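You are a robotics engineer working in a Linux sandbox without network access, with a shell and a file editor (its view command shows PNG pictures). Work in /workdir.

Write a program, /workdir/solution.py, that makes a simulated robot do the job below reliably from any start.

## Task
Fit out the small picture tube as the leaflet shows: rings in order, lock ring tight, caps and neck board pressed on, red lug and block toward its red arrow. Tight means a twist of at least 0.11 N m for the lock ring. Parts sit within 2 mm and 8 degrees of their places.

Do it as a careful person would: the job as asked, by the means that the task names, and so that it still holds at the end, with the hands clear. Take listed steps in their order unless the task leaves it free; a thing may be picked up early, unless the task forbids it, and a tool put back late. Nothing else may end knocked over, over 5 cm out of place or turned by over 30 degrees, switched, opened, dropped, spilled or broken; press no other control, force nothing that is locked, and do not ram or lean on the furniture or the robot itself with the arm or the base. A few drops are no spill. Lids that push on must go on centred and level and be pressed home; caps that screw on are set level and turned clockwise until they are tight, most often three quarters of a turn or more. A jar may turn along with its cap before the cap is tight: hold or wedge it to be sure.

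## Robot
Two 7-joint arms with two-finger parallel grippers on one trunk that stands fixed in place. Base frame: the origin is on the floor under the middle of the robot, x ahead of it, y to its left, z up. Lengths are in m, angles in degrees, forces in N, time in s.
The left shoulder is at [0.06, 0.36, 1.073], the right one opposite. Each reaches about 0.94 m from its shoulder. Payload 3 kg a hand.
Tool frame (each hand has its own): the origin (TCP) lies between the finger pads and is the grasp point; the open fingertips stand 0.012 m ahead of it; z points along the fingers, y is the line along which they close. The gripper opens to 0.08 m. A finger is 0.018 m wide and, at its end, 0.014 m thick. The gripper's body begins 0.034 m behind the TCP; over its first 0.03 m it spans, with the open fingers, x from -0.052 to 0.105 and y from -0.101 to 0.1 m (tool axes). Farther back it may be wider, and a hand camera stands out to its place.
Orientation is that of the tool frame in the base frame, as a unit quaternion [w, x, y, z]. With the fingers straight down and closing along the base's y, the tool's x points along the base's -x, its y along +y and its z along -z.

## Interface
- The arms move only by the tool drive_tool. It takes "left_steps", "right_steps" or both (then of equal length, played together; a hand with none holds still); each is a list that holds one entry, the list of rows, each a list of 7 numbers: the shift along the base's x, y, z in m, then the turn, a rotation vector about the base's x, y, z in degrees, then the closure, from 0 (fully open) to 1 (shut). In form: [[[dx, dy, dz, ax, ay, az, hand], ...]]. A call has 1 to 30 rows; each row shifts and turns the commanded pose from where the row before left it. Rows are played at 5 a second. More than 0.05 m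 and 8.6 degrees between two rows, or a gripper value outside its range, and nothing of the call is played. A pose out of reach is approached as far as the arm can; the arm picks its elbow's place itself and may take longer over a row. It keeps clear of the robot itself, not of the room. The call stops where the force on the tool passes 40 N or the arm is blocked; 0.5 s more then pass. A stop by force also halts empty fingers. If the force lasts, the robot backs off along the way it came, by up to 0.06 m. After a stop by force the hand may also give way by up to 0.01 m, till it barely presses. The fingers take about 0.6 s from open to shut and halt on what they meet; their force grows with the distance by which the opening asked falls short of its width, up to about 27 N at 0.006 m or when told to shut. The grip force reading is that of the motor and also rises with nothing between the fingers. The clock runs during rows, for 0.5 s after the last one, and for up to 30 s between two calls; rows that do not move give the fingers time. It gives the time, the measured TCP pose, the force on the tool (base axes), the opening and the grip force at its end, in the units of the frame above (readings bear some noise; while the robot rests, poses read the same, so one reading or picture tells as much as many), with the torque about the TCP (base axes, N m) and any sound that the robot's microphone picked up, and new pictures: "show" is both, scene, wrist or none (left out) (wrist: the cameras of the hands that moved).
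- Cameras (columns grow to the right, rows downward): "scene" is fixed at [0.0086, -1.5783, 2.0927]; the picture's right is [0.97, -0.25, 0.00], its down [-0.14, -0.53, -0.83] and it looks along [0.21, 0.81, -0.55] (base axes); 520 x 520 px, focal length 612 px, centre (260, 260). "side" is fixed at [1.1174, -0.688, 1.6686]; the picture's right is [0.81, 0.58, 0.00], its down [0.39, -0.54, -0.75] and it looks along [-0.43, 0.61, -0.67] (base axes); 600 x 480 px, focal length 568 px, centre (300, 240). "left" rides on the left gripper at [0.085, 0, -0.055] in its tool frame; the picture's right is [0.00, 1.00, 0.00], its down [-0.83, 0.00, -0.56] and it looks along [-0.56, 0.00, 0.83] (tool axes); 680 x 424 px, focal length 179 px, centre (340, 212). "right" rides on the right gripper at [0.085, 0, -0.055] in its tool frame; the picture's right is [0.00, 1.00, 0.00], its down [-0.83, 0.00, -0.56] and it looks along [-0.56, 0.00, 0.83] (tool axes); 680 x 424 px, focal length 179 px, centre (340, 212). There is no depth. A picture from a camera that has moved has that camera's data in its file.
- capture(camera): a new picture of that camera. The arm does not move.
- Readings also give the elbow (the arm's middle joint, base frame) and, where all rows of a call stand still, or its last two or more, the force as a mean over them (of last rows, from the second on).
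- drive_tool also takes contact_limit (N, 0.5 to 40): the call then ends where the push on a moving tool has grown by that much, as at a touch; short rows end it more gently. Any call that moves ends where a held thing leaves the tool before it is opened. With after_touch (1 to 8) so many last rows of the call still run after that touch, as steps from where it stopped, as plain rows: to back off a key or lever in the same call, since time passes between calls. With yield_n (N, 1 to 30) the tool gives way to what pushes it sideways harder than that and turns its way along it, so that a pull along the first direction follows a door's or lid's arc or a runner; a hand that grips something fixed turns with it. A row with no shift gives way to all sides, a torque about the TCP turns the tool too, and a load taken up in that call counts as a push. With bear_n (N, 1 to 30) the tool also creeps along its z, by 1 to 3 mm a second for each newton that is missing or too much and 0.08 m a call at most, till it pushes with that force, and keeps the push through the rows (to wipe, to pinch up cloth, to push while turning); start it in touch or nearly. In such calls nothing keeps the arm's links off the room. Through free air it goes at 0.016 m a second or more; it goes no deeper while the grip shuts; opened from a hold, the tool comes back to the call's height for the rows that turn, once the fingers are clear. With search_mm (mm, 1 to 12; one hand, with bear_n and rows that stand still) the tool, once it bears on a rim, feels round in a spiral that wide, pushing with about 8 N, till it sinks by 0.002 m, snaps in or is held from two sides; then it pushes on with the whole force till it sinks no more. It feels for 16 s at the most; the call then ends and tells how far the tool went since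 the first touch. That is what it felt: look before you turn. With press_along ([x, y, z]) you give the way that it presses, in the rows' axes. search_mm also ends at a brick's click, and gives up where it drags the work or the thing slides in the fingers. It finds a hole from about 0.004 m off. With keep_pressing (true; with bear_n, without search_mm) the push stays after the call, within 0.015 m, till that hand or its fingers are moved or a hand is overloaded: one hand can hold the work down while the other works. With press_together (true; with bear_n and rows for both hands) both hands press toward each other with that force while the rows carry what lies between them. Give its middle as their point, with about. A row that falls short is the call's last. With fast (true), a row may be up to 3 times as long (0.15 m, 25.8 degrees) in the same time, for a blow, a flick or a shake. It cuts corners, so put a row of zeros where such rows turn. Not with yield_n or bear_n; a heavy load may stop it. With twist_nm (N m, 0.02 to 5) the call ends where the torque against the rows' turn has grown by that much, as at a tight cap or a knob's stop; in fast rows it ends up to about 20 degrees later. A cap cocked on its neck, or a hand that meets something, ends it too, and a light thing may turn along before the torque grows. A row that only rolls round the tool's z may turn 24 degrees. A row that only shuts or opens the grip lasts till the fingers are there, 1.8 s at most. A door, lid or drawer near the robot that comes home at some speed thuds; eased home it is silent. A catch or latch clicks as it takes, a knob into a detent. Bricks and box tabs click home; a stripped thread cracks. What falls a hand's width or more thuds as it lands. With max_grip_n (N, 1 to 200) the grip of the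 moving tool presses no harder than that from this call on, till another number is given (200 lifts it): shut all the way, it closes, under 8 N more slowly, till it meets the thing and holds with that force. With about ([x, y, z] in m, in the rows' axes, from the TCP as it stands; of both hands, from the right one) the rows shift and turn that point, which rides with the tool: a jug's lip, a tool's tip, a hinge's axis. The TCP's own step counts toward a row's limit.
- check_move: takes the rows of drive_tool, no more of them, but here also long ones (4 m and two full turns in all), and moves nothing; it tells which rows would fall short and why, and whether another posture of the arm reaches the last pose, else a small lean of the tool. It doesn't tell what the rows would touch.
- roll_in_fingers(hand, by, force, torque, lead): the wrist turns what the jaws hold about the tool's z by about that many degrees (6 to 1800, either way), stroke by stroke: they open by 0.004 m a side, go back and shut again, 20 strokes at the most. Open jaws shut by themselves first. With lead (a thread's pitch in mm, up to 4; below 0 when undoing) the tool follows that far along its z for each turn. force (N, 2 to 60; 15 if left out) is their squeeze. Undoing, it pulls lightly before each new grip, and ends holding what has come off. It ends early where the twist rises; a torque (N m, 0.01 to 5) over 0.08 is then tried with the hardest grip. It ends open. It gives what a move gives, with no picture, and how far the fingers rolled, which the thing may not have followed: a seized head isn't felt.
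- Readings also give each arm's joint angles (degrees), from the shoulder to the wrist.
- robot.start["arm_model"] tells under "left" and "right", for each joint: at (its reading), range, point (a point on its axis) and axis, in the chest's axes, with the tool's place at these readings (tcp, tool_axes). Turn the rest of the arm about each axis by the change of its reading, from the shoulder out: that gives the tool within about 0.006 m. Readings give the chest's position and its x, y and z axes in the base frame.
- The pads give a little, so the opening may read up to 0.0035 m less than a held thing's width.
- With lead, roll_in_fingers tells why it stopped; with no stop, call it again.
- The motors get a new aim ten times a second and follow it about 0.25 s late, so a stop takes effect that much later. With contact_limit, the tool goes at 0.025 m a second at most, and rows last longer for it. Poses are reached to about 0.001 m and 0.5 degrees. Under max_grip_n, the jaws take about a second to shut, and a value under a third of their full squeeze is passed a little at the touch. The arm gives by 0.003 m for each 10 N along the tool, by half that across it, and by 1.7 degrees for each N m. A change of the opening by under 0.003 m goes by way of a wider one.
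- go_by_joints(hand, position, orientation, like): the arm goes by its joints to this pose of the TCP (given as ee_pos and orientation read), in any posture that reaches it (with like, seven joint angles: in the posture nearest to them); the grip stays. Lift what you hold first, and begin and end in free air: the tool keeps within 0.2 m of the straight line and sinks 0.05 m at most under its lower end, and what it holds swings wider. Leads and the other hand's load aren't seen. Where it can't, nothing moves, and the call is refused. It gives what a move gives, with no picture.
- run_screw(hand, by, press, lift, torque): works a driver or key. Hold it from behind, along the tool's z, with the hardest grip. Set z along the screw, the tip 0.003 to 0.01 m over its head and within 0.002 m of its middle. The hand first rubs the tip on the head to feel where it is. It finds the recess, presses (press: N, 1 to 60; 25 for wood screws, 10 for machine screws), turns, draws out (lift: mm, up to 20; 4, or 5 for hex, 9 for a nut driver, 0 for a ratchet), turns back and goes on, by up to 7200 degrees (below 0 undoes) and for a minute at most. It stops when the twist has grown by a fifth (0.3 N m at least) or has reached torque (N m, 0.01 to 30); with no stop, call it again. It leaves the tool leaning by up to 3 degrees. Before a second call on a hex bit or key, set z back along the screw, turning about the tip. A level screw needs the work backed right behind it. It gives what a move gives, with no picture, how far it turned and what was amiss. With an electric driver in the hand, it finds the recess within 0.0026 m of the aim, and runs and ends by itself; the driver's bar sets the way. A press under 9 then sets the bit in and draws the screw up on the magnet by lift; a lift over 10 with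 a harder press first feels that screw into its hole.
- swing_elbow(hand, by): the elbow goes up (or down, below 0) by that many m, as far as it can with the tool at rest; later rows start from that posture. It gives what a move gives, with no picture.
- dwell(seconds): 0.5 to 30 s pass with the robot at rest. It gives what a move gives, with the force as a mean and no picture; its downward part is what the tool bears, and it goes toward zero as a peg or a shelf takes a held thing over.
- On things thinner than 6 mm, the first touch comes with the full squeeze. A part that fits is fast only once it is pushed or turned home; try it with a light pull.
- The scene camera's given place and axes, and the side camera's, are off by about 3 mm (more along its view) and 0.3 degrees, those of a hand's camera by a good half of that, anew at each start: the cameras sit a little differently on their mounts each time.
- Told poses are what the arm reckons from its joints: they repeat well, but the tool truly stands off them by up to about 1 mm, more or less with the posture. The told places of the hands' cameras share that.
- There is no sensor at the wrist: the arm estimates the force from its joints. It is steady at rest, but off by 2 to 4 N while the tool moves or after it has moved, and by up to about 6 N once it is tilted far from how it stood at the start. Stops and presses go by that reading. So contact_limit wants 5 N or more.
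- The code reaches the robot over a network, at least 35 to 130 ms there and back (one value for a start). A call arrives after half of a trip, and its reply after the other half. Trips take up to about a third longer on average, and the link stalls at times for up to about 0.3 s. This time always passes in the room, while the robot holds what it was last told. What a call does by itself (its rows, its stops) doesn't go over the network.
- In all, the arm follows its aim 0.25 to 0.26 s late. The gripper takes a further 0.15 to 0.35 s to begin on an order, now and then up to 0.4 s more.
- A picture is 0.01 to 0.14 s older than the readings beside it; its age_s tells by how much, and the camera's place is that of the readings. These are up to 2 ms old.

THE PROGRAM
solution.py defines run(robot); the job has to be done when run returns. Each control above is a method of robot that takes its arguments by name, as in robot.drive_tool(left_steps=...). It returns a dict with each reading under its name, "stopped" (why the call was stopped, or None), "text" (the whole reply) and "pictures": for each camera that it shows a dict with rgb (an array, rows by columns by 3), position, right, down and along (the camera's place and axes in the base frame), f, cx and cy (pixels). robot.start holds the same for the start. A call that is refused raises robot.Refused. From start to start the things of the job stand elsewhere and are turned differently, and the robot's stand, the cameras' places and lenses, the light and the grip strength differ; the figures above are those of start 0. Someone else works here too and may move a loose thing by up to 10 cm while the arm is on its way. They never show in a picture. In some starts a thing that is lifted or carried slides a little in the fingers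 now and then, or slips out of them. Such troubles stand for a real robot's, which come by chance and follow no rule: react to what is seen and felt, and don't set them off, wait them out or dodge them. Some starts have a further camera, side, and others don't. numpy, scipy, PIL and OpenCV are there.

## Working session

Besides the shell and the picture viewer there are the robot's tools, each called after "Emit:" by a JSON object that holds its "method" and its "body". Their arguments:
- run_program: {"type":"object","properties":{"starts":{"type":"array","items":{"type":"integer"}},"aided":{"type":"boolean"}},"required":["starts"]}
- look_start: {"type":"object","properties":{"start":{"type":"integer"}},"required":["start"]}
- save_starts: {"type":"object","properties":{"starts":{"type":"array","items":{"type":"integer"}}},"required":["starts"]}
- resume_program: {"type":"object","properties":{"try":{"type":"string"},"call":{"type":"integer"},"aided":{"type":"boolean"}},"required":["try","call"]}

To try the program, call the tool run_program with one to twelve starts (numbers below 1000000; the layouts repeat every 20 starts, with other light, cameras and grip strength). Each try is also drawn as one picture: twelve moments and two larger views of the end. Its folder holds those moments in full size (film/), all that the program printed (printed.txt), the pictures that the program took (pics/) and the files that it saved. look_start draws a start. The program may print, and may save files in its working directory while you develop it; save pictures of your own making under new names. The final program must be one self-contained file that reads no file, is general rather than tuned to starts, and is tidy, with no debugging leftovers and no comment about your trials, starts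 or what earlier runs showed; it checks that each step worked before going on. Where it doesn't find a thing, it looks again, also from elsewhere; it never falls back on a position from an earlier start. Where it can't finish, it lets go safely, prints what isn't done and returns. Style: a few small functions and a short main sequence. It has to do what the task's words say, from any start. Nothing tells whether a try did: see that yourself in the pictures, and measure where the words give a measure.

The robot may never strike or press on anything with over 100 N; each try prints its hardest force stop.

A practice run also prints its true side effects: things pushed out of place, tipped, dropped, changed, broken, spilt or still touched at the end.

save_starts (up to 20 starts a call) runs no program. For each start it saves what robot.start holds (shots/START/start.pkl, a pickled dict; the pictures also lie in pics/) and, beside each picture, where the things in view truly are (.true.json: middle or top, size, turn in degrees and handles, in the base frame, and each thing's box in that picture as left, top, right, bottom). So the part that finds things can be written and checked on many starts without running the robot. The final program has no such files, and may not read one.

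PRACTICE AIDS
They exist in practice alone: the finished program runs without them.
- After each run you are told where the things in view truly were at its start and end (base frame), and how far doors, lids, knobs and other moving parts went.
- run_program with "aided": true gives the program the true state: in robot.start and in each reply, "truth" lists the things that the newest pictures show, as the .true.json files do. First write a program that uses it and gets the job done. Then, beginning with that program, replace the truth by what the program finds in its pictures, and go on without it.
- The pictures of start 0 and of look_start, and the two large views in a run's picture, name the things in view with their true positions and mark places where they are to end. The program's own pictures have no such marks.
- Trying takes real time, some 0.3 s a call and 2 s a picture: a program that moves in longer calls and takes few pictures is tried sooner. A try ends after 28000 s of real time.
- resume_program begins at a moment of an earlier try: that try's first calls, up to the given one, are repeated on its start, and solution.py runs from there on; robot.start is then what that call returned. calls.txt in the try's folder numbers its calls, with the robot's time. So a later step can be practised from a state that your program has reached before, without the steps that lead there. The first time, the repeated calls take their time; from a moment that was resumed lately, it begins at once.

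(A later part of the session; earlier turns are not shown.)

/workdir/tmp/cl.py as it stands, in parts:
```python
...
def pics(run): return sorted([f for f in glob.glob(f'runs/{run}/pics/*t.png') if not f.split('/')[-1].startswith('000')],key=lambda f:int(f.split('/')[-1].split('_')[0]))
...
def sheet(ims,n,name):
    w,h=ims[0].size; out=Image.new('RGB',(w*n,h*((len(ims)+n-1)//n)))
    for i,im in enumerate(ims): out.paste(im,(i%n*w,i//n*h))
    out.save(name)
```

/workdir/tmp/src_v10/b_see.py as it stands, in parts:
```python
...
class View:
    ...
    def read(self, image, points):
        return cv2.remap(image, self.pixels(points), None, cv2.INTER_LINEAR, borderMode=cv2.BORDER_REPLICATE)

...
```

Emit:
{"method": "run_program", "body": {"starts": [150,155,161,163,164,167,169,170,172,173,175,176]}}

```text
start 150: the program ran to its end; ended at 392 s after 307 calls; force stops 0; side effects: none; picture: runs/037_start150/film.png
truly, at the start (base frame, m): small picture tube middle [0.554, 0.215, 1.031], turned -93.0 degrees; degaussing coil middle [0.522, 0.542, 0.92], turned -83.0 degrees; small yoke middle [0.516, 0.584, 0.955], turned -83.0 degrees; magnet ring middle [0.541, -0.056, 0.919], turned -13.0 degrees; magnet ring middle [0.613, 0.008, 0.919], turned -4.0 degrees; spacer ring middle [0.469, -0.119, 0.919], turned -94.0 degrees; magnet ring middle [0.478, 0.017, 0.919], turned -13.0 degrees; magnet ring middle [0.536, -0.124, 0.919], turned -4.0 degrees; spacer ring middle [0.609, -0.06, 0.919], turned -94.0 degrees; magnet ring middle [0.546, 0.012, 0.919], turned -13.0 degrees; magnet ring middle [0.473, -0.051, 0.919], turned -4.0 degrees; push-on cap middle [0.512, -0.284, 0.908], turned 176.0 degrees; push-on cap middle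 [0.63, -0.191, 0.916], turned -93.0 degrees; push-on cap middle [0.61, -0.288, 0.908], turned -119.0 degrees; lock ring middle [0.604, -0.128, 0.923], turned -94.0 degrees; small neck board middle [0.53, 0.483, 0.923], turned -83.0 degrees
truly, at the end (base frame, m): small picture tube middle [0.554, 0.215, 1.031], turned -93.0 degrees; degaussing coil middle [0.522, 0.542, 0.92], turned -82.0 degrees; small yoke middle [0.516, 0.584, 0.955], turned -83.0 degrees; magnet ring middle [0.541, -0.056, 0.919], turned -13.0 degrees; magnet ring middle [0.613, 0.008, 0.919], turned -4.0 degrees; spacer ring middle [0.469, -0.119, 0.919], turned -94.0 degrees; magnet ring middle [0.478, 0.017, 0.919], turned -13.0 degrees; magnet ring middle [0.536, -0.124, 0.919], turned -4.0 degrees; spacer ring middle [0.609, -0.06, 0.919], turned -94.0 degrees; magnet ring middle [0.546, 0.012, 0.919], turned -13.0 degrees; magnet ring middle [0.473, -0.051, 0.919], turned -4.0 degrees; push-on cap middle [0.512, -0.284, 0.908], turned 176.0 degrees; push-on cap middle [0.63, -0.191, 0.916], turned -93.0 degrees; push-on cap middle [0.61, -0.288, 0.908], turned -119.0 degrees; lock ring middle [0.604, -0.128, 0.923], turned -94.0 degrees; small neck board middle [0.53, 0.483, 0.923], turned -83.0 degrees
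Trouble with the coil: the part doesn't stay where it was seen.
Trouble with the coil: the fingers came down on something.
Trouble with the coil: the fingers came down on something.
Trouble with the coil: the fingers came down on something.
Trouble with the coil: the fingers came down on something.
Trouble with the coil: the fingers came down on something.
Trouble with the coil: the fingers came down on something.
Not done: the coil, a cap, a cap, a cap, a cap, the yoke, a purple ring, a purple ring, a grey ring, a green ring, a green ring, a grey ring, a blue ring, a blue ring, a black ring, tightening the lock ring, turning the lug to the arrow, the neck board, checking the neck board.

start 155: the program ran to its end; ended at 1270 s after 788 calls; force stops 0; side effects: none; picture: runs/037_start155/film.png
truly, at the start (base frame, m): small picture tube middle [0.706, 0.133, 1.031], turned -90.0 degrees; degaussing coil middle [0.685, 0.437, 0.92], turned -90.0 degrees; small yoke middle [0.684, 0.479, 0.955], turned -90.0 degrees; magnet ring middle [0.68, -0.153, 0.919], turned -9.0 degrees; magnet ring middle [0.748, -0.085, 0.919], turned 0.0 degrees; spacer ring middle [0.612, -0.221, 0.919], turned -90.0 degrees; magnet ring middle [0.612, -0.085, 0.919], turned -9.0 degrees; magnet ring middle [0.68, -0.221, 0.919], turned 0.0 degrees; spacer ring middle [0.748, -0.153, 0.919], turned -90.0 degrees; magnet ring middle [0.68, -0.085, 0.919], turned -9.0 degrees; magnet ring middle [0.612, -0.153, 0.919], turned 0.0 degrees; push-on cap middle [0.664, -0.364, 0.908], turned -48.0 degrees; push-on cap middle [0.661, -0.326, 0.908], turned 83.0 degrees; push-on cap middle [0.625, -0.353, 0.908], turned -24.0 degrees; push-on cap middle [0.707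, -0.029, 0.908], turned 101.0 degrees; lock ring middle [0.748, -0.221, 0.923], turned -90.0 degrees
truly, at the end (base frame, m): small picture tube middle [0.708, 0.135, 1.031], turned -90.0 degrees; degaussing coil middle [0.709, 0.134, 0.972], turned -90.0 degrees; small yoke middle [0.703, 0.135, 1.069], turned -89.0 degrees; magnet ring middle [0.708, 0.134, 1.081], turned 54.0 degrees; magnet ring middle [0.708, 0.135, 1.084], turned -21.0 degrees; spacer ring middle [0.708, 0.134, 1.087], turned -29.0 degrees; magnet ring middle [0.708, 0.135, 1.093], turned -51.0 degrees; magnet ring middle [0.708, 0.135, 1.09], turned 39.0 degrees; spacer ring middle [0.708, 0.134, 1.096], turned -44.0 degrees; magnet ring middle [0.708, 0.134, 1.102], turned -26.0 degrees; magnet ring middle [0.708, 0.134, 1.099], turned 18.0 degrees; push-on cap middle [0.614, 0.254, 0.977], turned 42.0 degrees; push-on cap middle [0.803, 0.015, 0.977], turned -163.0 degrees; push-on cap middle [0.804, 0.253, 0.977], turned -76.0 degrees; push-on cap middle [0.613, 0.016, 0.977], turned 48.0 degrees; lock ring middle [0.709, 0.135, 1.109], turned -1.0 degrees
Trouble with a black ring: the ring doesn't go onto the sleeve.
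All done.

start 161: the program ran to its end; ended at 1278 s after 776 calls; force stops 0; side effects: none; picture: runs/037_start161/film.png
truly, at the start (base frame, m): small picture tube middle [0.778, 0.219, 1.031], turned 3.0 degrees; degaussing coil middle [0.729, 0.566, 0.92], turned -92.0 degrees; small yoke middle [0.729, 0.608, 0.955], turned -92.0 degrees; magnet ring middle [0.751, -0.041, 0.919], turned -11.0 degrees; magnet ring middle [0.822, 0.025, 0.919], turned -2.0 degrees; spacer ring middle [0.681, -0.106, 0.919], turned -92.0 degrees; magnet ring middle [0.686, 0.029, 0.919], turned -11.0 degrees; magnet ring middle [0.749, -0.109, 0.919], turned -2.0 degrees; spacer ring middle [0.819, -0.043, 0.919], turned -92.0 degrees; magnet ring middle [0.754, 0.027, 0.919], turned -11.0 degrees; magnet ring middle [0.683, -0.038, 0.919], turned -2.0 degrees; push-on cap middle [0.598, -0.021, 0.908], turned -30.0 degrees; push-on cap middle [0.748, -0.284, 0.908], turned 98.0 degrees; push-on cap middle [0.625, -0.159, 0.908], turned 99.0 degrees; push-on cap middle [0.83, -0.271, 0.908], turned 120.0 degrees; lock ring middle [0.817, -0.111, 0.923], turned -92.0 degrees
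truly, at the end (base frame, m): small picture tube middle [0.764, 0.297, 1.031], turned 5.0 degrees; degaussing coil middle [0.764, 0.296, 0.972], turned 5.0 degrees; small yoke middle [0.764, 0.292, 1.069], turned 5.0 degrees; magnet ring middle [0.764, 0.297, 1.081], turned -20.0 degrees; magnet ring middle [0.764, 0.297, 1.084], turned -12.0 degrees; spacer ring middle [0.764, 0.297, 1.087], turned -101.0 degrees; magnet ring middle [0.764, 0.297, 1.09], turned -24.0 degrees; magnet ring middle [0.764, 0.297, 1.093], turned 42.0 degrees; spacer ring middle [0.764, 0.297, 1.096], turned -48.0 degrees; magnet ring middle [0.764, 0.297, 1.102], turned -4.0 degrees; magnet ring middle [0.764, 0.297, 1.099], turned 42.0 degrees; push-on cap middle [0.891, 0.213, 0.977], turned -10.0 degrees; push-on cap middle [0.654, 0.191, 0.977], turned -122.0 degrees; push-on cap middle [0.874, 0.402, 0.977], turned 129.0 degrees; push-on cap middle [0.637, 0.381, 0.977], turned -19.0 degrees; lock ring middle [0.764, 0.297, 1.109], turned -65.0 degrees
All done.

start 163: the program ran to its end; ended at 1113 s after 718 calls; force stops 0; side effects: none; picture: runs/037_start163/film.png
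truly, at the start (base frame, m): small picture tube middle [0.674, 0.282, 1.031], turned -92.0 degrees; degaussing coil middle [0.672, 0.608, 0.92], turned -87.0 degrees; small yoke middle [0.669, 0.649, 0.955], turned -87.0 degrees; magnet ring middle [0.697, 0.004, 0.919], turned -8.0 degrees; magnet ring middle [0.764, 0.073, 0.919], turned 1.0 degrees; spacer ring middle [0.631, -0.065, 0.919], turned -89.0 degrees; magnet ring middle [0.628, 0.071, 0.919], turned -8.0 degrees; magnet ring middle [0.699, -0.064, 0.919], turned 1.0 degrees; spacer ring middle [0.765, 0.005, 0.919], turned -89.0 degrees; magnet ring middle [0.696, 0.072, 0.919], turned -8.0 degrees; magnet ring middle [0.629, 0.003, 0.919], turned 1.0 degrees; push-on cap middle [0.616, -0.224, 0.908], turned 66.0 degrees; push-on cap middle [0.53, 0.231, 0.908], turned 166.0 degrees; push-on cap middle [0.549, -0.05, 0.908], turned 20.0 degrees; push-on cap middle [0.693, -0.205, 0.908], turned -84.0 degrees; lock ring middle [0.767, -0.063, 0.923], turned -89.0 degrees
truly, at the end (base frame, m): small picture tube middle [0.674, 0.282, 1.031], turned -92.0 degrees; degaussing coil middle [0.675, 0.283, 0.972], turned -92.0 degrees; small yoke middle [0.669, 0.282, 1.069], turned -89.0 degrees; magnet ring middle [0.674, 0.282, 1.084], turned -31.0 degrees; magnet ring middle [0.674, 0.282, 1.081], turned -23.0 degrees; spacer ring middle [0.674, 0.281, 1.087], turned -95.0 degrees; magnet ring middle [0.674, 0.281, 1.09], turned -29.0 degrees; magnet ring middle [0.674, 0.282, 1.093], turned 36.0 degrees; spacer ring middle [0.673, 0.282, 1.096], turned -120.0 degrees; magnet ring middle [0.673, 0.282, 1.102], turned -20.0 degrees; magnet ring middle [0.673, 0.282, 1.099], turned 26.0 degrees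; push-on cap middle [0.583, 0.404, 0.977], turned 114.0 degrees; push-on cap middle [0.773, 0.397, 0.977], turned 44.0 degrees; push-on cap middle [0.764, 0.159, 0.977], turned 76.0 degrees; push-on cap middle [0.575, 0.166, 0.977], turned 47.0 degrees; lock ring middle [0.674, 0.282, 1.109], turned -80.0 degrees
All done.

start 164: the program ran to its end; ended at 1166 s after 694 calls; force stops 0; side effects: none; picture: runs/037_start164/film.png
truly, at the start (base frame, m): small picture tube middle [0.739, 0.229, 1.031], turned -96.0 degrees; degaussing coil middle [0.673, 0.572, 0.92], turned -93.0 degrees; small yoke middle [0.674, 0.614, 0.955], turned -93.0 degrees; magnet ring middle [0.664, -0.048, 0.919], turned -11.0 degrees; magnet ring middle [0.734, 0.017, 0.919], turned -2.0 degrees; spacer ring middle [0.593, -0.113, 0.919], turned -92.0 degrees; magnet ring middle [0.598, 0.023, 0.919], turned -11.0 degrees; magnet ring middle [0.661, -0.116, 0.919], turned -2.0 degrees; spacer ring middle [0.732, -0.051, 0.919], turned -92.0 degrees; magnet ring middle [0.666, 0.02, 0.919], turned -11.0 degrees; magnet ring middle [0.596, -0.045, 0.919], turned -2.0 degrees; push-on cap middle [0.736, -0.288, 0.908], turned -73.0 degrees; push-on cap middle [0.623, -0.272, 0.908], turned -154.0 degrees; push-on cap middle [0.724, -0.247, 0.908], turned -126.0 degrees; push-on cap middle [0.696, -0.208, 0.916], turned 72.0 degrees; lock ring middle [0.729, -0.119, 0.923], turned -92.0 degrees
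truly, at the end (base frame, m): small picture tube middle [0.738, 0.232, 1.031], turned -95.0 degrees; degaussing coil middle [0.738, 0.231, 0.972], turned -95.0 degrees; small yoke middle [0.733, 0.232, 1.069], turned -94.0 degrees; magnet ring middle [0.739, 0.232, 1.084], turned -27.0 degrees; magnet ring middle [0.738, 0.232, 1.081], turned -28.0 degrees; spacer ring middle [0.738, 0.232, 1.087], turned -108.0 degrees; magnet ring middle [0.739, 0.232, 1.09], turned -27.0 degrees; magnet ring middle [0.738, 0.232, 1.093], turned -10.0 degrees; spacer ring middle [0.739, 0.232, 1.096], turned -120.0 degrees; magnet ring middle [0.738, 0.232, 1.102], turned -10.0 degrees; magnet ring middle [0.738, 0.232, 1.099], turned 34.0 degrees; push-on cap middle [0.633, 0.123, 0.977], turned 57.0 degrees; push-on cap middle [0.844, 0.342, 0.977], turned -138.0 degrees; push-on cap middle [0.822, 0.105, 0.977], turned -2.0 degrees; push-on cap middle [0.655, 0.359, 0.977], turned -54.0 degrees; lock ring middle [0.738, 0.232, 1.109], turned -84.0 degrees
All done.

start 167: the program ran to its end; ended at 1464 s after 878 calls; force stops 0; side effects: none; picture: runs/037_start167/film.png
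truly, at the start (base frame, m): small picture tube middle [0.687, 0.253, 1.031], turned 174.0 degrees; degaussing coil middle [0.624, 0.631, 0.92], turned -96.0 degrees; small yoke middle [0.627, 0.673, 0.955], turned -96.0 degrees; magnet ring middle [0.63, -0.003, 0.919], turned -9.0 degrees; magnet ring middle [0.698, 0.065, 0.919], turned 0.0 degrees; spacer ring middle [0.562, -0.071, 0.919], turned -90.0 degrees; magnet ring middle [0.562, 0.065, 0.919], turned -9.0 degrees; magnet ring middle [0.63, -0.071, 0.919], turned 0.0 degrees; spacer ring middle [0.698, -0.003, 0.919], turned -90.0 degrees; magnet ring middle [0.63, 0.065, 0.919], turned -9.0 degrees; magnet ring middle [0.562, -0.003, 0.919], turned 0.0 degrees; push-on cap middle [0.502, -0.149, 0.908], turned -153.0 degrees; push-on cap middle [0.754, -0.013, 0.908], turned -93.0 degrees; push-on cap middle [0.665, -0.182, 0.908], turned -54.0 degrees; push-on cap middle [0.752, -0.177, 0.908], turned 45.0 degrees; lock ring middle [0.698, -0.071, 0.923], turned -90.0 degrees
truly, at the end (base frame, m): small picture tube middle [0.656, 0.259, 1.031], turned 175.0 degrees; degaussing coil middle [0.655, 0.259, 0.972], turned 175.0 degrees; small yoke middle [0.656, 0.264, 1.069], turned 174.0 degrees; magnet ring middle [0.656, 0.259, 1.084], turned 149.0 degrees; magnet ring middle [0.656, 0.259, 1.081], turned -31.0 degrees; spacer ring middle [0.656, 0.26, 1.087], turned -110.0 degrees; magnet ring middle [0.656, 0.26, 1.09], turned -36.0 degrees; magnet ring middle [0.656, 0.26, 1.093], turned 30.0 degrees; spacer ring middle [0.656, 0.259, 1.096], turned -126.0 degrees; magnet ring middle [0.657, 0.259, 1.102], turned -12.0 degrees; magnet ring middle [0.656, 0.259, 1.099], turned 21.0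 degrees; push-on cap middle [0.546, 0.365, 0.977], turned -47.0 degrees; push-on cap middle [0.766, 0.154, 0.977], turned 2.0 degrees; push-on cap middle [0.529, 0.175, 0.977], turned 68.0 degrees; push-on cap middle [0.783, 0.343, 0.977], turned -74.0 degrees; lock ring middle [0.656, 0.259, 1.109], turned -85.0 degrees
All done.

start 169: the program ran to its end; ended at 1206 s after 743 calls; force stops 0; side effects: none; picture: runs/037_start169/film.png
truly, at the start (base frame, m): small picture tube middle [0.773, 0.219, 1.031], turned -89.0 degrees; degaussing coil middle [0.668, 0.539, 0.92], turned -97.0 degrees; small yoke middle [0.672, 0.581, 0.955], turned -97.0 degrees; magnet ring middle [0.695, -0.051, 0.919], turned -11.0 degrees; magnet ring middle [0.765, 0.015, 0.919], turned -2.0 degrees; spacer ring middle [0.625, -0.116, 0.919], turned -92.0 degrees; magnet ring middle [0.629, 0.02, 0.919], turned -11.0 degrees; magnet ring middle [0.693, -0.119, 0.919], turned -2.0 degrees; spacer ring middle [0.763, -0.053, 0.919], turned -92.0 degrees; magnet ring middle [0.697, 0.017, 0.919], turned -11.0 degrees; magnet ring middle [0.627, -0.048, 0.919], turned -2.0 degrees; push-on cap middle [0.65, -0.283, 0.908], turned -151.0 degrees; push-on cap middle [0.559, -0.11, 0.908], turned 154.0 degrees; push-on cap middle [0.706, -0.276, 0.908], turned -72.0 degrees; push-on cap middle [0.551, -0.25, 0.908], turned -152.0 degrees; lock ring middle [0.761, -0.121, 0.923], turned -92.0 degrees
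truly, at the end (base frame, m): small picture tube middle [0.773, 0.219, 1.031], turned -89.0 degrees; degaussing coil middle [0.773, 0.219, 0.972], turned -89.0 degrees; small yoke middle [0.768, 0.219, 1.069], turned -89.0 degrees; magnet ring middle [0.774, 0.219, 1.084], turned -24.0 degrees; spacer ring middle [0.773, 0.219, 1.087], turned -106.0 degrees; magnet ring middle [0.773, 0.219, 1.09], turned -23.0 degrees; magnet ring middle [0.773, 0.219, 1.093], turned -7.0 degrees; spacer ring middle [0.773, 0.219, 1.096], turned -53.0 degrees; magnet ring middle [0.773, 0.219, 1.102], turned -8.0 degrees; magnet ring middle [0.774, 0.219, 1.099], turned 26.0 degrees; push-on cap middle [0.676, 0.337, 0.977], turned 134.0 degrees; push-on cap middle [0.866, 0.339, 0.977], turned -171.0 degrees; push-on cap middle [0.68, 0.099, 0.977], turned 10.0 degrees; push-on cap middle [0.87, 0.101, 0.977], turned -115.0 degrees; lock ring middle [0.773, 0.219, 1.109], turned -83.0 degrees; small neck board middle [0.773, 0.219, 1.163], turned -90.0 degrees
All done.

start 170: the program ran to its end; ended at 476 s after 301 calls; force stops 0; side effects: none; picture: runs/037_start170/film.png
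truly, at the start (base frame, m): small picture tube middle [0.554, 0.215, 1.031], turned -93.0 degrees; degaussing coil middle [0.522, 0.542, 0.92], turned -83.0 degrees; small yoke middle [0.516, 0.584, 0.955], turned -83.0 degrees; magnet ring middle [0.541, -0.056, 0.919], turned -13.0 degrees; magnet ring middle [0.613, 0.008, 0.919], turned -4.0 degrees; spacer ring middle [0.469, -0.119, 0.919], turned -94.0 degrees; magnet ring middle [0.478, 0.017, 0.919], turned -13.0 degrees; magnet ring middle [0.536, -0.124, 0.919], turned -4.0 degrees; spacer ring middle [0.609, -0.06, 0.919], turned -94.0 degrees; magnet ring middle [0.546, 0.012, 0.919], turned -13.0 degrees; magnet ring middle [0.473, -0.051, 0.919], turned -4.0 degrees; push-on cap middle [0.512, -0.284, 0.908], turned 176.0 degrees; push-on cap middle [0.63, -0.191, 0.916], turned -93.0 degrees; push-on cap middle [0.396, -0.047, 0.908], turned 11.0 degrees; push-on cap middle [0.61, -0.288, 0.908], turned -119.0 degrees; lock ring middle [0.604, -0.128, 0.923], turned -94.0 degrees
truly, at the end (base frame, m): small picture tube middle [0.554, 0.215, 1.031], turned -93.0 degrees; degaussing coil middle [0.554, 0.215, 0.972], turned -93.0 degrees; small yoke middle [0.516, 0.584, 0.955], turned -83.0 degrees; magnet ring middle [0.541, -0.056, 0.919], turned -13.0 degrees; magnet ring middle [0.613, 0.008, 0.919], turned -4.0 degrees; spacer ring middle [0.469, -0.119, 0.919], turned -94.0 degrees; magnet ring middle [0.478, 0.017, 0.919], turned -13.0 degrees; magnet ring middle [0.536, -0.124, 0.919], turned -4.0 degrees; spacer ring middle [0.609, -0.06, 0.919], turned -94.0 degrees; magnet ring middle [0.546, 0.012, 0.919], turned -13.0 degrees; magnet ring middle [0.473, -0.051, 0.919], turned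 -4.0 degrees; push-on cap middle [0.453, 0.101, 0.977], turned -74.0 degrees; push-on cap middle [0.643, 0.092, 0.977], turned 10.0 degrees; push-on cap middle [0.465, 0.339, 0.977], turned 172.0 degrees; push-on cap middle [0.697, -0.357, 0.908], turned -99.0 degrees; lock ring middle [0.604, -0.128, 0.923], turned -94.0 degrees
Trouble with a cap: the part isn't in the fingers as it should be.
Trouble with a cap: no hand gets at the part safely.
Trouble with a cap: no hand gets at the part safely.
Trouble with a cap: no hand gets at the part safely.
Trouble with a cap: no hand gets at the part safely.
Trouble with a cap: no hand gets at the part safely.
Trouble with a cap: no hand gets at the part safely.
Not done: a cap, the yoke, a purple ring, a purple ring, a grey ring, a green ring, a green ring, a grey ring, a blue ring, a blue ring, a black ring, tightening the lock ring, turning the lug to the arrow, the neck board, checking the neck board.

start 172: the program ran to its end; ended at 1104 s after 692 calls; force stops 0; side effects: none; picture: runs/037_start172/film.png
truly, at the start (base frame, m): small picture tube middle [0.684, 0.231, 1.031], turned -8.0 degrees; degaussing coil middle [0.621, 0.531, 0.92], turned -85.0 degrees; small yoke middle [0.616, 0.573, 0.955], turned -85.0 degrees; magnet ring middle [0.656, -0.036, 0.919], turned -12.0 degrees; magnet ring middle [0.727, 0.029, 0.919], turned -3.0 degrees; spacer ring middle [0.584, -0.101, 0.919], turned -93.0 degrees; magnet ring middle [0.591, 0.035, 0.919], turned -12.0 degrees; magnet ring middle [0.652, -0.104, 0.919], turned -3.0 degrees; spacer ring middle [0.724, -0.039, 0.919], turned -93.0 degrees; magnet ring middle [0.659, 0.032, 0.919], turned -12.0 degrees; magnet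 ring middle [0.588, -0.033, 0.919], turned -3.0 degrees; push-on cap middle [0.594, -0.24, 0.908], turned -36.0 degrees; push-on cap middle [0.492, -0.086, 0.908], turned -14.0 degrees; push-on cap middle [0.735, -0.254, 0.908], turned 51.0 degrees; push-on cap middle [0.506, 0.011, 0.908], turned -139.0 degrees; lock ring middle [0.72, -0.107, 0.923], turned -93.0 degrees
truly, at the end (base frame, m): small picture tube middle [0.681, 0.23, 1.031], turned -8.0 degrees; degaussing coil middle [0.68, 0.23, 0.972], turned -8.0 degrees; small yoke middle [0.68, 0.225, 1.069], turned -8.0 degrees; magnet ring middle [0.681, 0.23, 1.081], turned -34.0 degrees; magnet ring middle [0.682, 0.23, 1.084], turned -34.0 degrees; spacer ring middle [0.682, 0.23, 1.087], turned -105.0 degrees; magnet ring middle [0.681, 0.23, 1.09], turned -28.0 degrees; magnet ring middle [0.682, 0.23, 1.093], turned -15.0 degrees; spacer ring middle [0.681, 0.231, 1.096], turned -125.0 degrees; magnet ring middle [0.681, 0.23, 1.102], turned -21.0 degrees; magnet ring middle [0.682, 0.231, 1.099], turned 28.0 degrees; push-on cap middle [0.812, 0.308, 0.977], turned -36.0 degrees; push-on cap middle [0.576, 0.341, 0.977], turned 53.0 degrees; push-on cap middle [0.55, 0.153, 0.977], turned 140.0 degrees; push-on cap middle [0.786, 0.12, 0.977], turned -90.0 degrees; lock ring middle [0.681, 0.23, 1.109], turned -88.0 degrees
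All done.

start 173: the program ran to its end; ended at 1481 s after 934 calls; force stops 0; side effects: none; picture: runs/037_start173/film.png
truly, at the start (base frame, m): small picture tube middle [0.571, 0.164, 1.031], turned -87.0 degrees; degaussing coil middle [0.565, 0.525, 0.92], turned -87.0 degrees; small yoke middle [0.562, 0.567, 0.955], turned -87.0 degrees; magnet ring middle [0.58, -0.103, 0.919], turned -9.0 degrees; magnet ring middle [0.648, -0.035, 0.919], turned 0.0 degrees; spacer ring middle [0.512, -0.171, 0.919], turned -90.0 degrees; magnet ring middle [0.512, -0.035, 0.919], turned -9.0 degrees; magnet ring middle [0.58, -0.171, 0.919], turned 0.0 degrees; spacer ring middle [0.648, -0.103, 0.919], turned -90.0 degrees; magnet ring middle [0.58, -0.035, 0.919], turned -9.0 degrees; magnet ring middle [0.512, -0.103, 0.919], turned 0.0 degrees; push-on cap middle [0.438, -0.234, 0.908], turned 147.0 degrees; push-on cap middle [0.458, -0.121, 0.908], turned -156.0 degrees; push-on cap middle [0.708, -0.179, 0.908], turned 95.0 degrees; push-on cap middle [0.705, -0.271, 0.908], turned 110.0 degrees; lock ring middle [0.648, -0.171, 0.923], turned -90.0 degrees
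truly, at the end (base frame, m): small picture tube middle [0.572, 0.162, 1.031], turned -86.0 degrees; degaussing coil middle [0.572, 0.161, 0.972], turned -87.0 degrees; small yoke middle [0.567, 0.161, 1.069], turned -86.0 degrees; magnet ring middle [0.573, 0.162, 1.081], turned -49.0 degrees; magnet ring middle [0.572, 0.162, 1.084], turned -40.0 degrees; spacer ring middle [0.572, 0.161, 1.087], turned -24.0 degrees; magnet ring middle [0.573, 0.161, 1.09], turned -40.0 degrees; magnet ring middle [0.572, 0.161, 1.093], turned 42.0 degrees; spacer ring middle [0.572, 0.161, 1.096], turned -131.0 degrees; magnet ring middle [0.572, 0.161, 1.102], turned -134.0 degrees; magnet ring middle [0.572, 0.161, 1.099], turned 17.0 degrees; push-on cap middle [0.659, 0.286, 0.977], turned 60.0 degrees; push-on cap middle [0.674, 0.049, 0.977], turned -40.0 degrees; push-on cap middle [0.47, 0.274, 0.977], turned -155.0 degrees; push-on cap middle [0.484, 0.037, 0.977], turned -146.0 degrees; lock ring middle [0.572, 0.161, 1.109], turned -93.0 degrees
All done.

start 175: the program ran to its end; ended at 1330 s after 810 calls; force stops 0; side effects: none; picture: runs/037_start175/film.png
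truly, at the start (base frame, m): small picture tube middle [0.706, 0.133, 1.031], turned -90.0 degrees; degaussing coil middle [0.685, 0.437, 0.92], turned -90.0 degrees; small yoke middle [0.684, 0.479, 0.955], turned -90.0 degrees; magnet ring middle [0.68, -0.153, 0.919], turned -9.0 degrees; magnet ring middle [0.748, -0.085, 0.919], turned 0.0 degrees; spacer ring middle [0.612, -0.221, 0.919], turned -90.0 degrees; magnet ring middle [0.612, -0.085, 0.919], turned -9.0 degrees; magnet ring middle [0.68, -0.221, 0.919], turned 0.0 degrees; spacer ring middle [0.748, -0.153, 0.919], turned -90.0 degrees; magnet ring middle [0.68, -0.085, 0.919], turned -9.0 degrees; magnet ring middle [0.612, -0.153, 0.919], turned 0.0 degrees; push-on cap middle [0.664, -0.364, 0.908], turned -48.0 degrees; push-on cap middle [0.661, -0.326, 0.908], turned 83.0 degrees; push-on cap middle [0.625, -0.353, 0.908], turned -24.0 degrees; push-on cap middle [0.707, -0.029, 0.908], turned 101.0 degrees; lock ring middle [0.748, -0.221, 0.923], turned -90.0 degrees
truly, at the end (base frame, m): small picture tube middle [0.707, 0.133, 1.031], turned -90.0 degrees; degaussing coil middle [0.707, 0.133, 0.972], turned -90.0 degrees; small yoke middle [0.701, 0.133, 1.069], turned -92.0 degrees; magnet ring middle [0.707, 0.133, 1.081], turned 59.0 degrees; magnet ring middle [0.707, 0.133, 1.084], turned -36.0 degrees; magnet ring middle [0.706, 0.133, 1.093], turned -52.0 degrees; magnet ring middle [0.706, 0.132, 1.09], turned 35.0 degrees; spacer ring middle [0.706, 0.133, 1.096], turned -57.0 degrees; magnet ring middle [0.706, 0.133, 1.102], turned -38.0 degrees; magnet ring middle [0.706, 0.133, 1.099], turned 12.0 degrees; push-on cap middle [0.612, 0.252, 0.977], turned 3.0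 degrees; push-on cap middle [0.801, 0.014, 0.977], turned -165.0 degrees; push-on cap middle [0.802, 0.252, 0.977], turned -77.0 degrees; push-on cap middle [0.611, 0.014, 0.977], turned 50.0 degrees; lock ring middle [0.706, 0.133, 1.109], turned -75.0 degrees; small neck board middle [0.706, 0.133, 1.163], turned -90.0 degrees
Trouble with a cap: the cap didn't snap on.
All done.

start 176: the program ran to its end; ended at 1453 s after 905 calls; force stops 0; side effects: none; picture: runs/037_start176/film.png
truly, at the start (base frame, m): small picture tube middle [0.766, 0.13, 1.031], turned -83.0 degrees; degaussing coil middle [0.731, 0.473, 0.92], turned -90.0 degrees; small yoke middle [0.73, 0.515, 0.955], turned -90.0 degrees; magnet ring middle [0.73, -0.153, 0.919], turned -9.0 degrees; magnet ring middle [0.798, -0.085, 0.919], turned 0.0 degrees; spacer ring middle [0.662, -0.221, 0.919], turned -90.0 degrees; magnet ring middle [0.662, -0.085, 0.919], turned -9.0 degrees; magnet ring middle [0.73, -0.221, 0.919], turned 0.0 degrees; spacer ring middle [0.798, -0.153, 0.919], turned -90.0 degrees; magnet ring middle [0.73, -0.085, 0.919], turned -9.0 degrees; magnet ring middle [0.662, -0.153, 0.919], turned 0.0 degrees; push-on cap middle [0.815, -0.383, 0.908], turned -29.0 degrees; push-on cap middle [0.762, -0.365, 0.908], turned 163.0 degrees; push-on cap middle [0.706, -0.374, 0.908], turned -60.0 degrees; push-on cap middle [0.733, -0.331, 0.908], turned -15.0 degrees; lock ring middle [0.798, -0.221, 0.923], turned -90.0 degrees
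truly, at the end (base frame, m): small picture tube middle [0.77, 0.131, 1.031], turned -83.0 degrees; degaussing coil middle [0.769, 0.13, 0.972], turned -83.0 degrees; small yoke middle [0.765, 0.13, 1.069], turned -84.0 degrees; magnet ring middle [0.77, 0.13, 1.081], turned 29.0 degrees; magnet ring middle [0.769, 0.131, 1.084], turned 4.0 degrees; spacer ring middle [0.77, 0.13, 1.087], turned -45.0 degrees; magnet ring middle [0.77, 0.131, 1.09], turned -38.0 degrees; magnet ring middle [0.77, 0.131, 1.093], turned 31.0 degrees; spacer ring middle [0.77, 0.13, 1.096], turned -44.0 degrees; magnet ring middle [0.77, 0.13, 1.102], turned -31.0 degrees; magnet ring middle [0.77, 0.13, 1.099], turned 30.0 degrees; push-on cap middle [0.689, 0.001, 0.977], turned 98.0 degrees; push-on cap middle [0.878, 0.024, 0.977], turned -63.0 degrees; push-on cap middle [0.661, 0.238, 0.977], turned 53.0 degrees; push-on cap middle [0.85, 0.26, 0.977], turned 130.0 degrees; lock ring middle [0.77, 0.131, 1.109], turned -66.0 degrees
Trouble with a cap: the fingers came down on something.
Trouble with the neck board: it slipped out of the fingers.
All done.
```

```bash
cd /workdir; cmp solution.py tmp/solution_v10.py && echo same; wc -l solution.py; cat tmp/cl.py; ls runs | tail -15; cat runs/037_start170/printed.txt; cat runs/037_start150/printed.txt; ls runs/037_start170/pics | tail -30; ls runs/037_start150/pics
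```

```text
same
1545 solution.py
exec(open('/workdir/tmp/off.py').read())
def pics(run): return sorted([f for f in glob.glob(f'runs/{run}/pics/*t.png') if not f.split('/')[-1].startswith('000')],key=lambda f:int(f.split('/')[-1].split('_')[0]))
def vw(f):
    p=load(f); return View(p,np.array(p['position']))
def lk(f): return dict(file=f,place=np.array(load(f)['position']),tag='')
def sheet(ims,n,name):
    w,h=ims[0].size; out=Image.new('RGB',(w*n,h*((len(ims)+n-1)//n)))
    for i,im in enumerate(ims): out.paste(im,(i%n*w,i//n*h))
    out.save(name)
036_start159
036_start160
036_start165
037_start150
037_start155
037_start161
037_start163
037_start164
037_start167
037_start169
037_start170
037_start172
037_start173
037_start175
037_start176
Trouble with a cap: the part isn't in the fingers as it should be.
Trouble with a cap: no hand gets at the part safely.
Trouble with a cap: no hand gets at the part safely.
Trouble with a cap: no hand gets at the part safely.
Trouble with a cap: no hand gets at the part safely.
Trouble with a cap: no hand gets at the part safely.
Trouble with a cap: no hand gets at the part safely.
Not done: a cap, the yoke, a purple ring, a purple ring, a grey ring, a green ring, a green ring, a grey ring, a blue ring, a blue ring, a black ring, tightening the lock ring, turning the lug to the arrow, the neck board, checking the neck board.
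Trouble with the coil: the part doesn't stay where it was seen.
Trouble with the coil: the fingers came down on something.
Trouble with the coil: the fingers came down on something.
Trouble with the coil: the fingers came down on something.
Trouble with the coil: the fingers came down on something.
Trouble with the coil: the fingers came down on something.
Trouble with the coil: the fingers came down on something.
Not done: the coil, a cap, a cap, a cap, a cap, the yoke, a purple ring, a purple ring, a grey ring, a green ring, a green ring, a grey ring, a blue ring, a blue ring, a black ring, tightening the lock ring, turning the lug to the arrow, the neck board, checking the neck board.
200_left.json
200_left.png
206_left.json
206_left.png
227_left.json
227_left.png
235_right.json
235_right.png
241_right.json
241_right.png
251_left.json
251_left.png
260_right.json
260_right.png
270_left.json
270_left.png
279_right.json
279_right.png
289_left.json
289_left.png
298_right.json
298_right.png
309_left.json
309_left.png
317_right.json
317_right.png
328_left.json
328_left.png
336_right.json
336_right.png
000_left.json
000_left.png
000_right.json
000_right.png
000_scene.json
000_scene.png
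000_side.json
000_side.png
009_left.json
009_left.png
015_left.json
015_left.png
021_left.json
021_left.png
026_left.json
026_left.png
037_right.json
037_right.png
047_left.json
047_left.png
051_left.json
051_left.png
057_left.json
057_left.png
063_left.json
063_left.png
067_left.json
067_left.png
073_left.json
073_left.png
079_left.json
079_left.png
083_left.json
083_left.png
089_left.json
089_left.png
095_left.json
095_left.png
098_left.json
098_left.png
104_left.json
104_left.png
110_left.json
110_left.png
114_left.json
114_left.png
120_left.json
120_left.png
126_left.json
126_left.png
129_left.json
129_left.png
135_left.json
135_left.png
141_left.json
141_left.png
152_left.json
152_left.png
157_left.json
157_left.png
163_left.json
163_left.png
169_left.json
169_left.png
172_left.json
172_left.png
178_left.json
178_left.png
183_left.json
183_left.png
187_left.json
187_left.png
192_left.json
192_left.png
198_left.json
198_left.png
201_left.json
201_left.png
206_left.json
206_left.png
223_left.json
223_left.png
228_left.json
228_left.png
234_left.json
234_left.png
250_left.json
250_left.png
255_left.json
255_left.png
261_left.json
261_left.png
277_left.json
277_left.png
282_left.json
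282_left.png
288_left.json
288_left.png
302_left.json
302_left.png
307_left.json
307_left.png
312_left.json
312_left.png
326_left.json
326_left.png
333_left.json
333_left.png
336_left.json
336_left.png
```

```bash
cd /workdir; cat > tmp/sh1.py <<'E'
exec(open('/workdir/tmp/cl.py').read())
from PIL import ImageDraw
def lab(f):
    im=Image.open(f).convert('RGB'); ImageDraw.Draw(im).text((5,5),f.split('/')[-1],fill=(255,0,0)); return im
p=pics('037_start150'); sheet([lab(f) for f in p[:12]],3,'tmp/s150.png')
p=pics('037_start170'); print([f.split('/')[-1] for f in p]); sheet([lab(f) for f in p[-17:-8]],3,'tmp/s170.png')
E
python3 tmp/sh1.py; ls src; wc -l src/*; cat mk.sh
```

```text
['010_left.png', '016_left.png', '022_left.png', '027_left.png', '038_right.png', '048_left.png', '052_left.png', '058_left.png', '070_left.png', '082_left.png', '088_left.png', '092_left.png', '106_left.png', '120_left.png', '126_left.png', '139_left.png', '155_right.png', '158_right.png', '171_right.png', '189_left.png', '195_left.png', '200_left.png', '206_left.png', '227_left.png', '235_right.png', '241_right.png', '251_left.png', '260_right.png', '270_left.png', '279_right.png', '289_left.png', '298_right.png', '309_left.png', '317_right.png', '328_left.png', '336_right.png']
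a_head.py
b_see.py
c_models.py
d_hand.py
e_plan.py
f_job.py
g_steps.py
h_main.py
  108 src/a_head.py
  105 src/b_see.py
  179 src/c_models.py
  229 src/d_hand.py
  137 src/e_plan.py
  327 src/f_job.py
  464 src/g_steps.py
   36 src/h_main.py
 1585 total
#!/bin/bash
# mk.sh dev [extra.py] : development build;  mk.sh : final build
cd /workdir
if [ -z "$1" ]; then cat src/*.py | grep -v '#dbg' > solution.py
else shift; cat src/*.py dev/debug.py "$@" > solution.py; fi
python3 -m py_compile solution.py && wc -l solution.py
```

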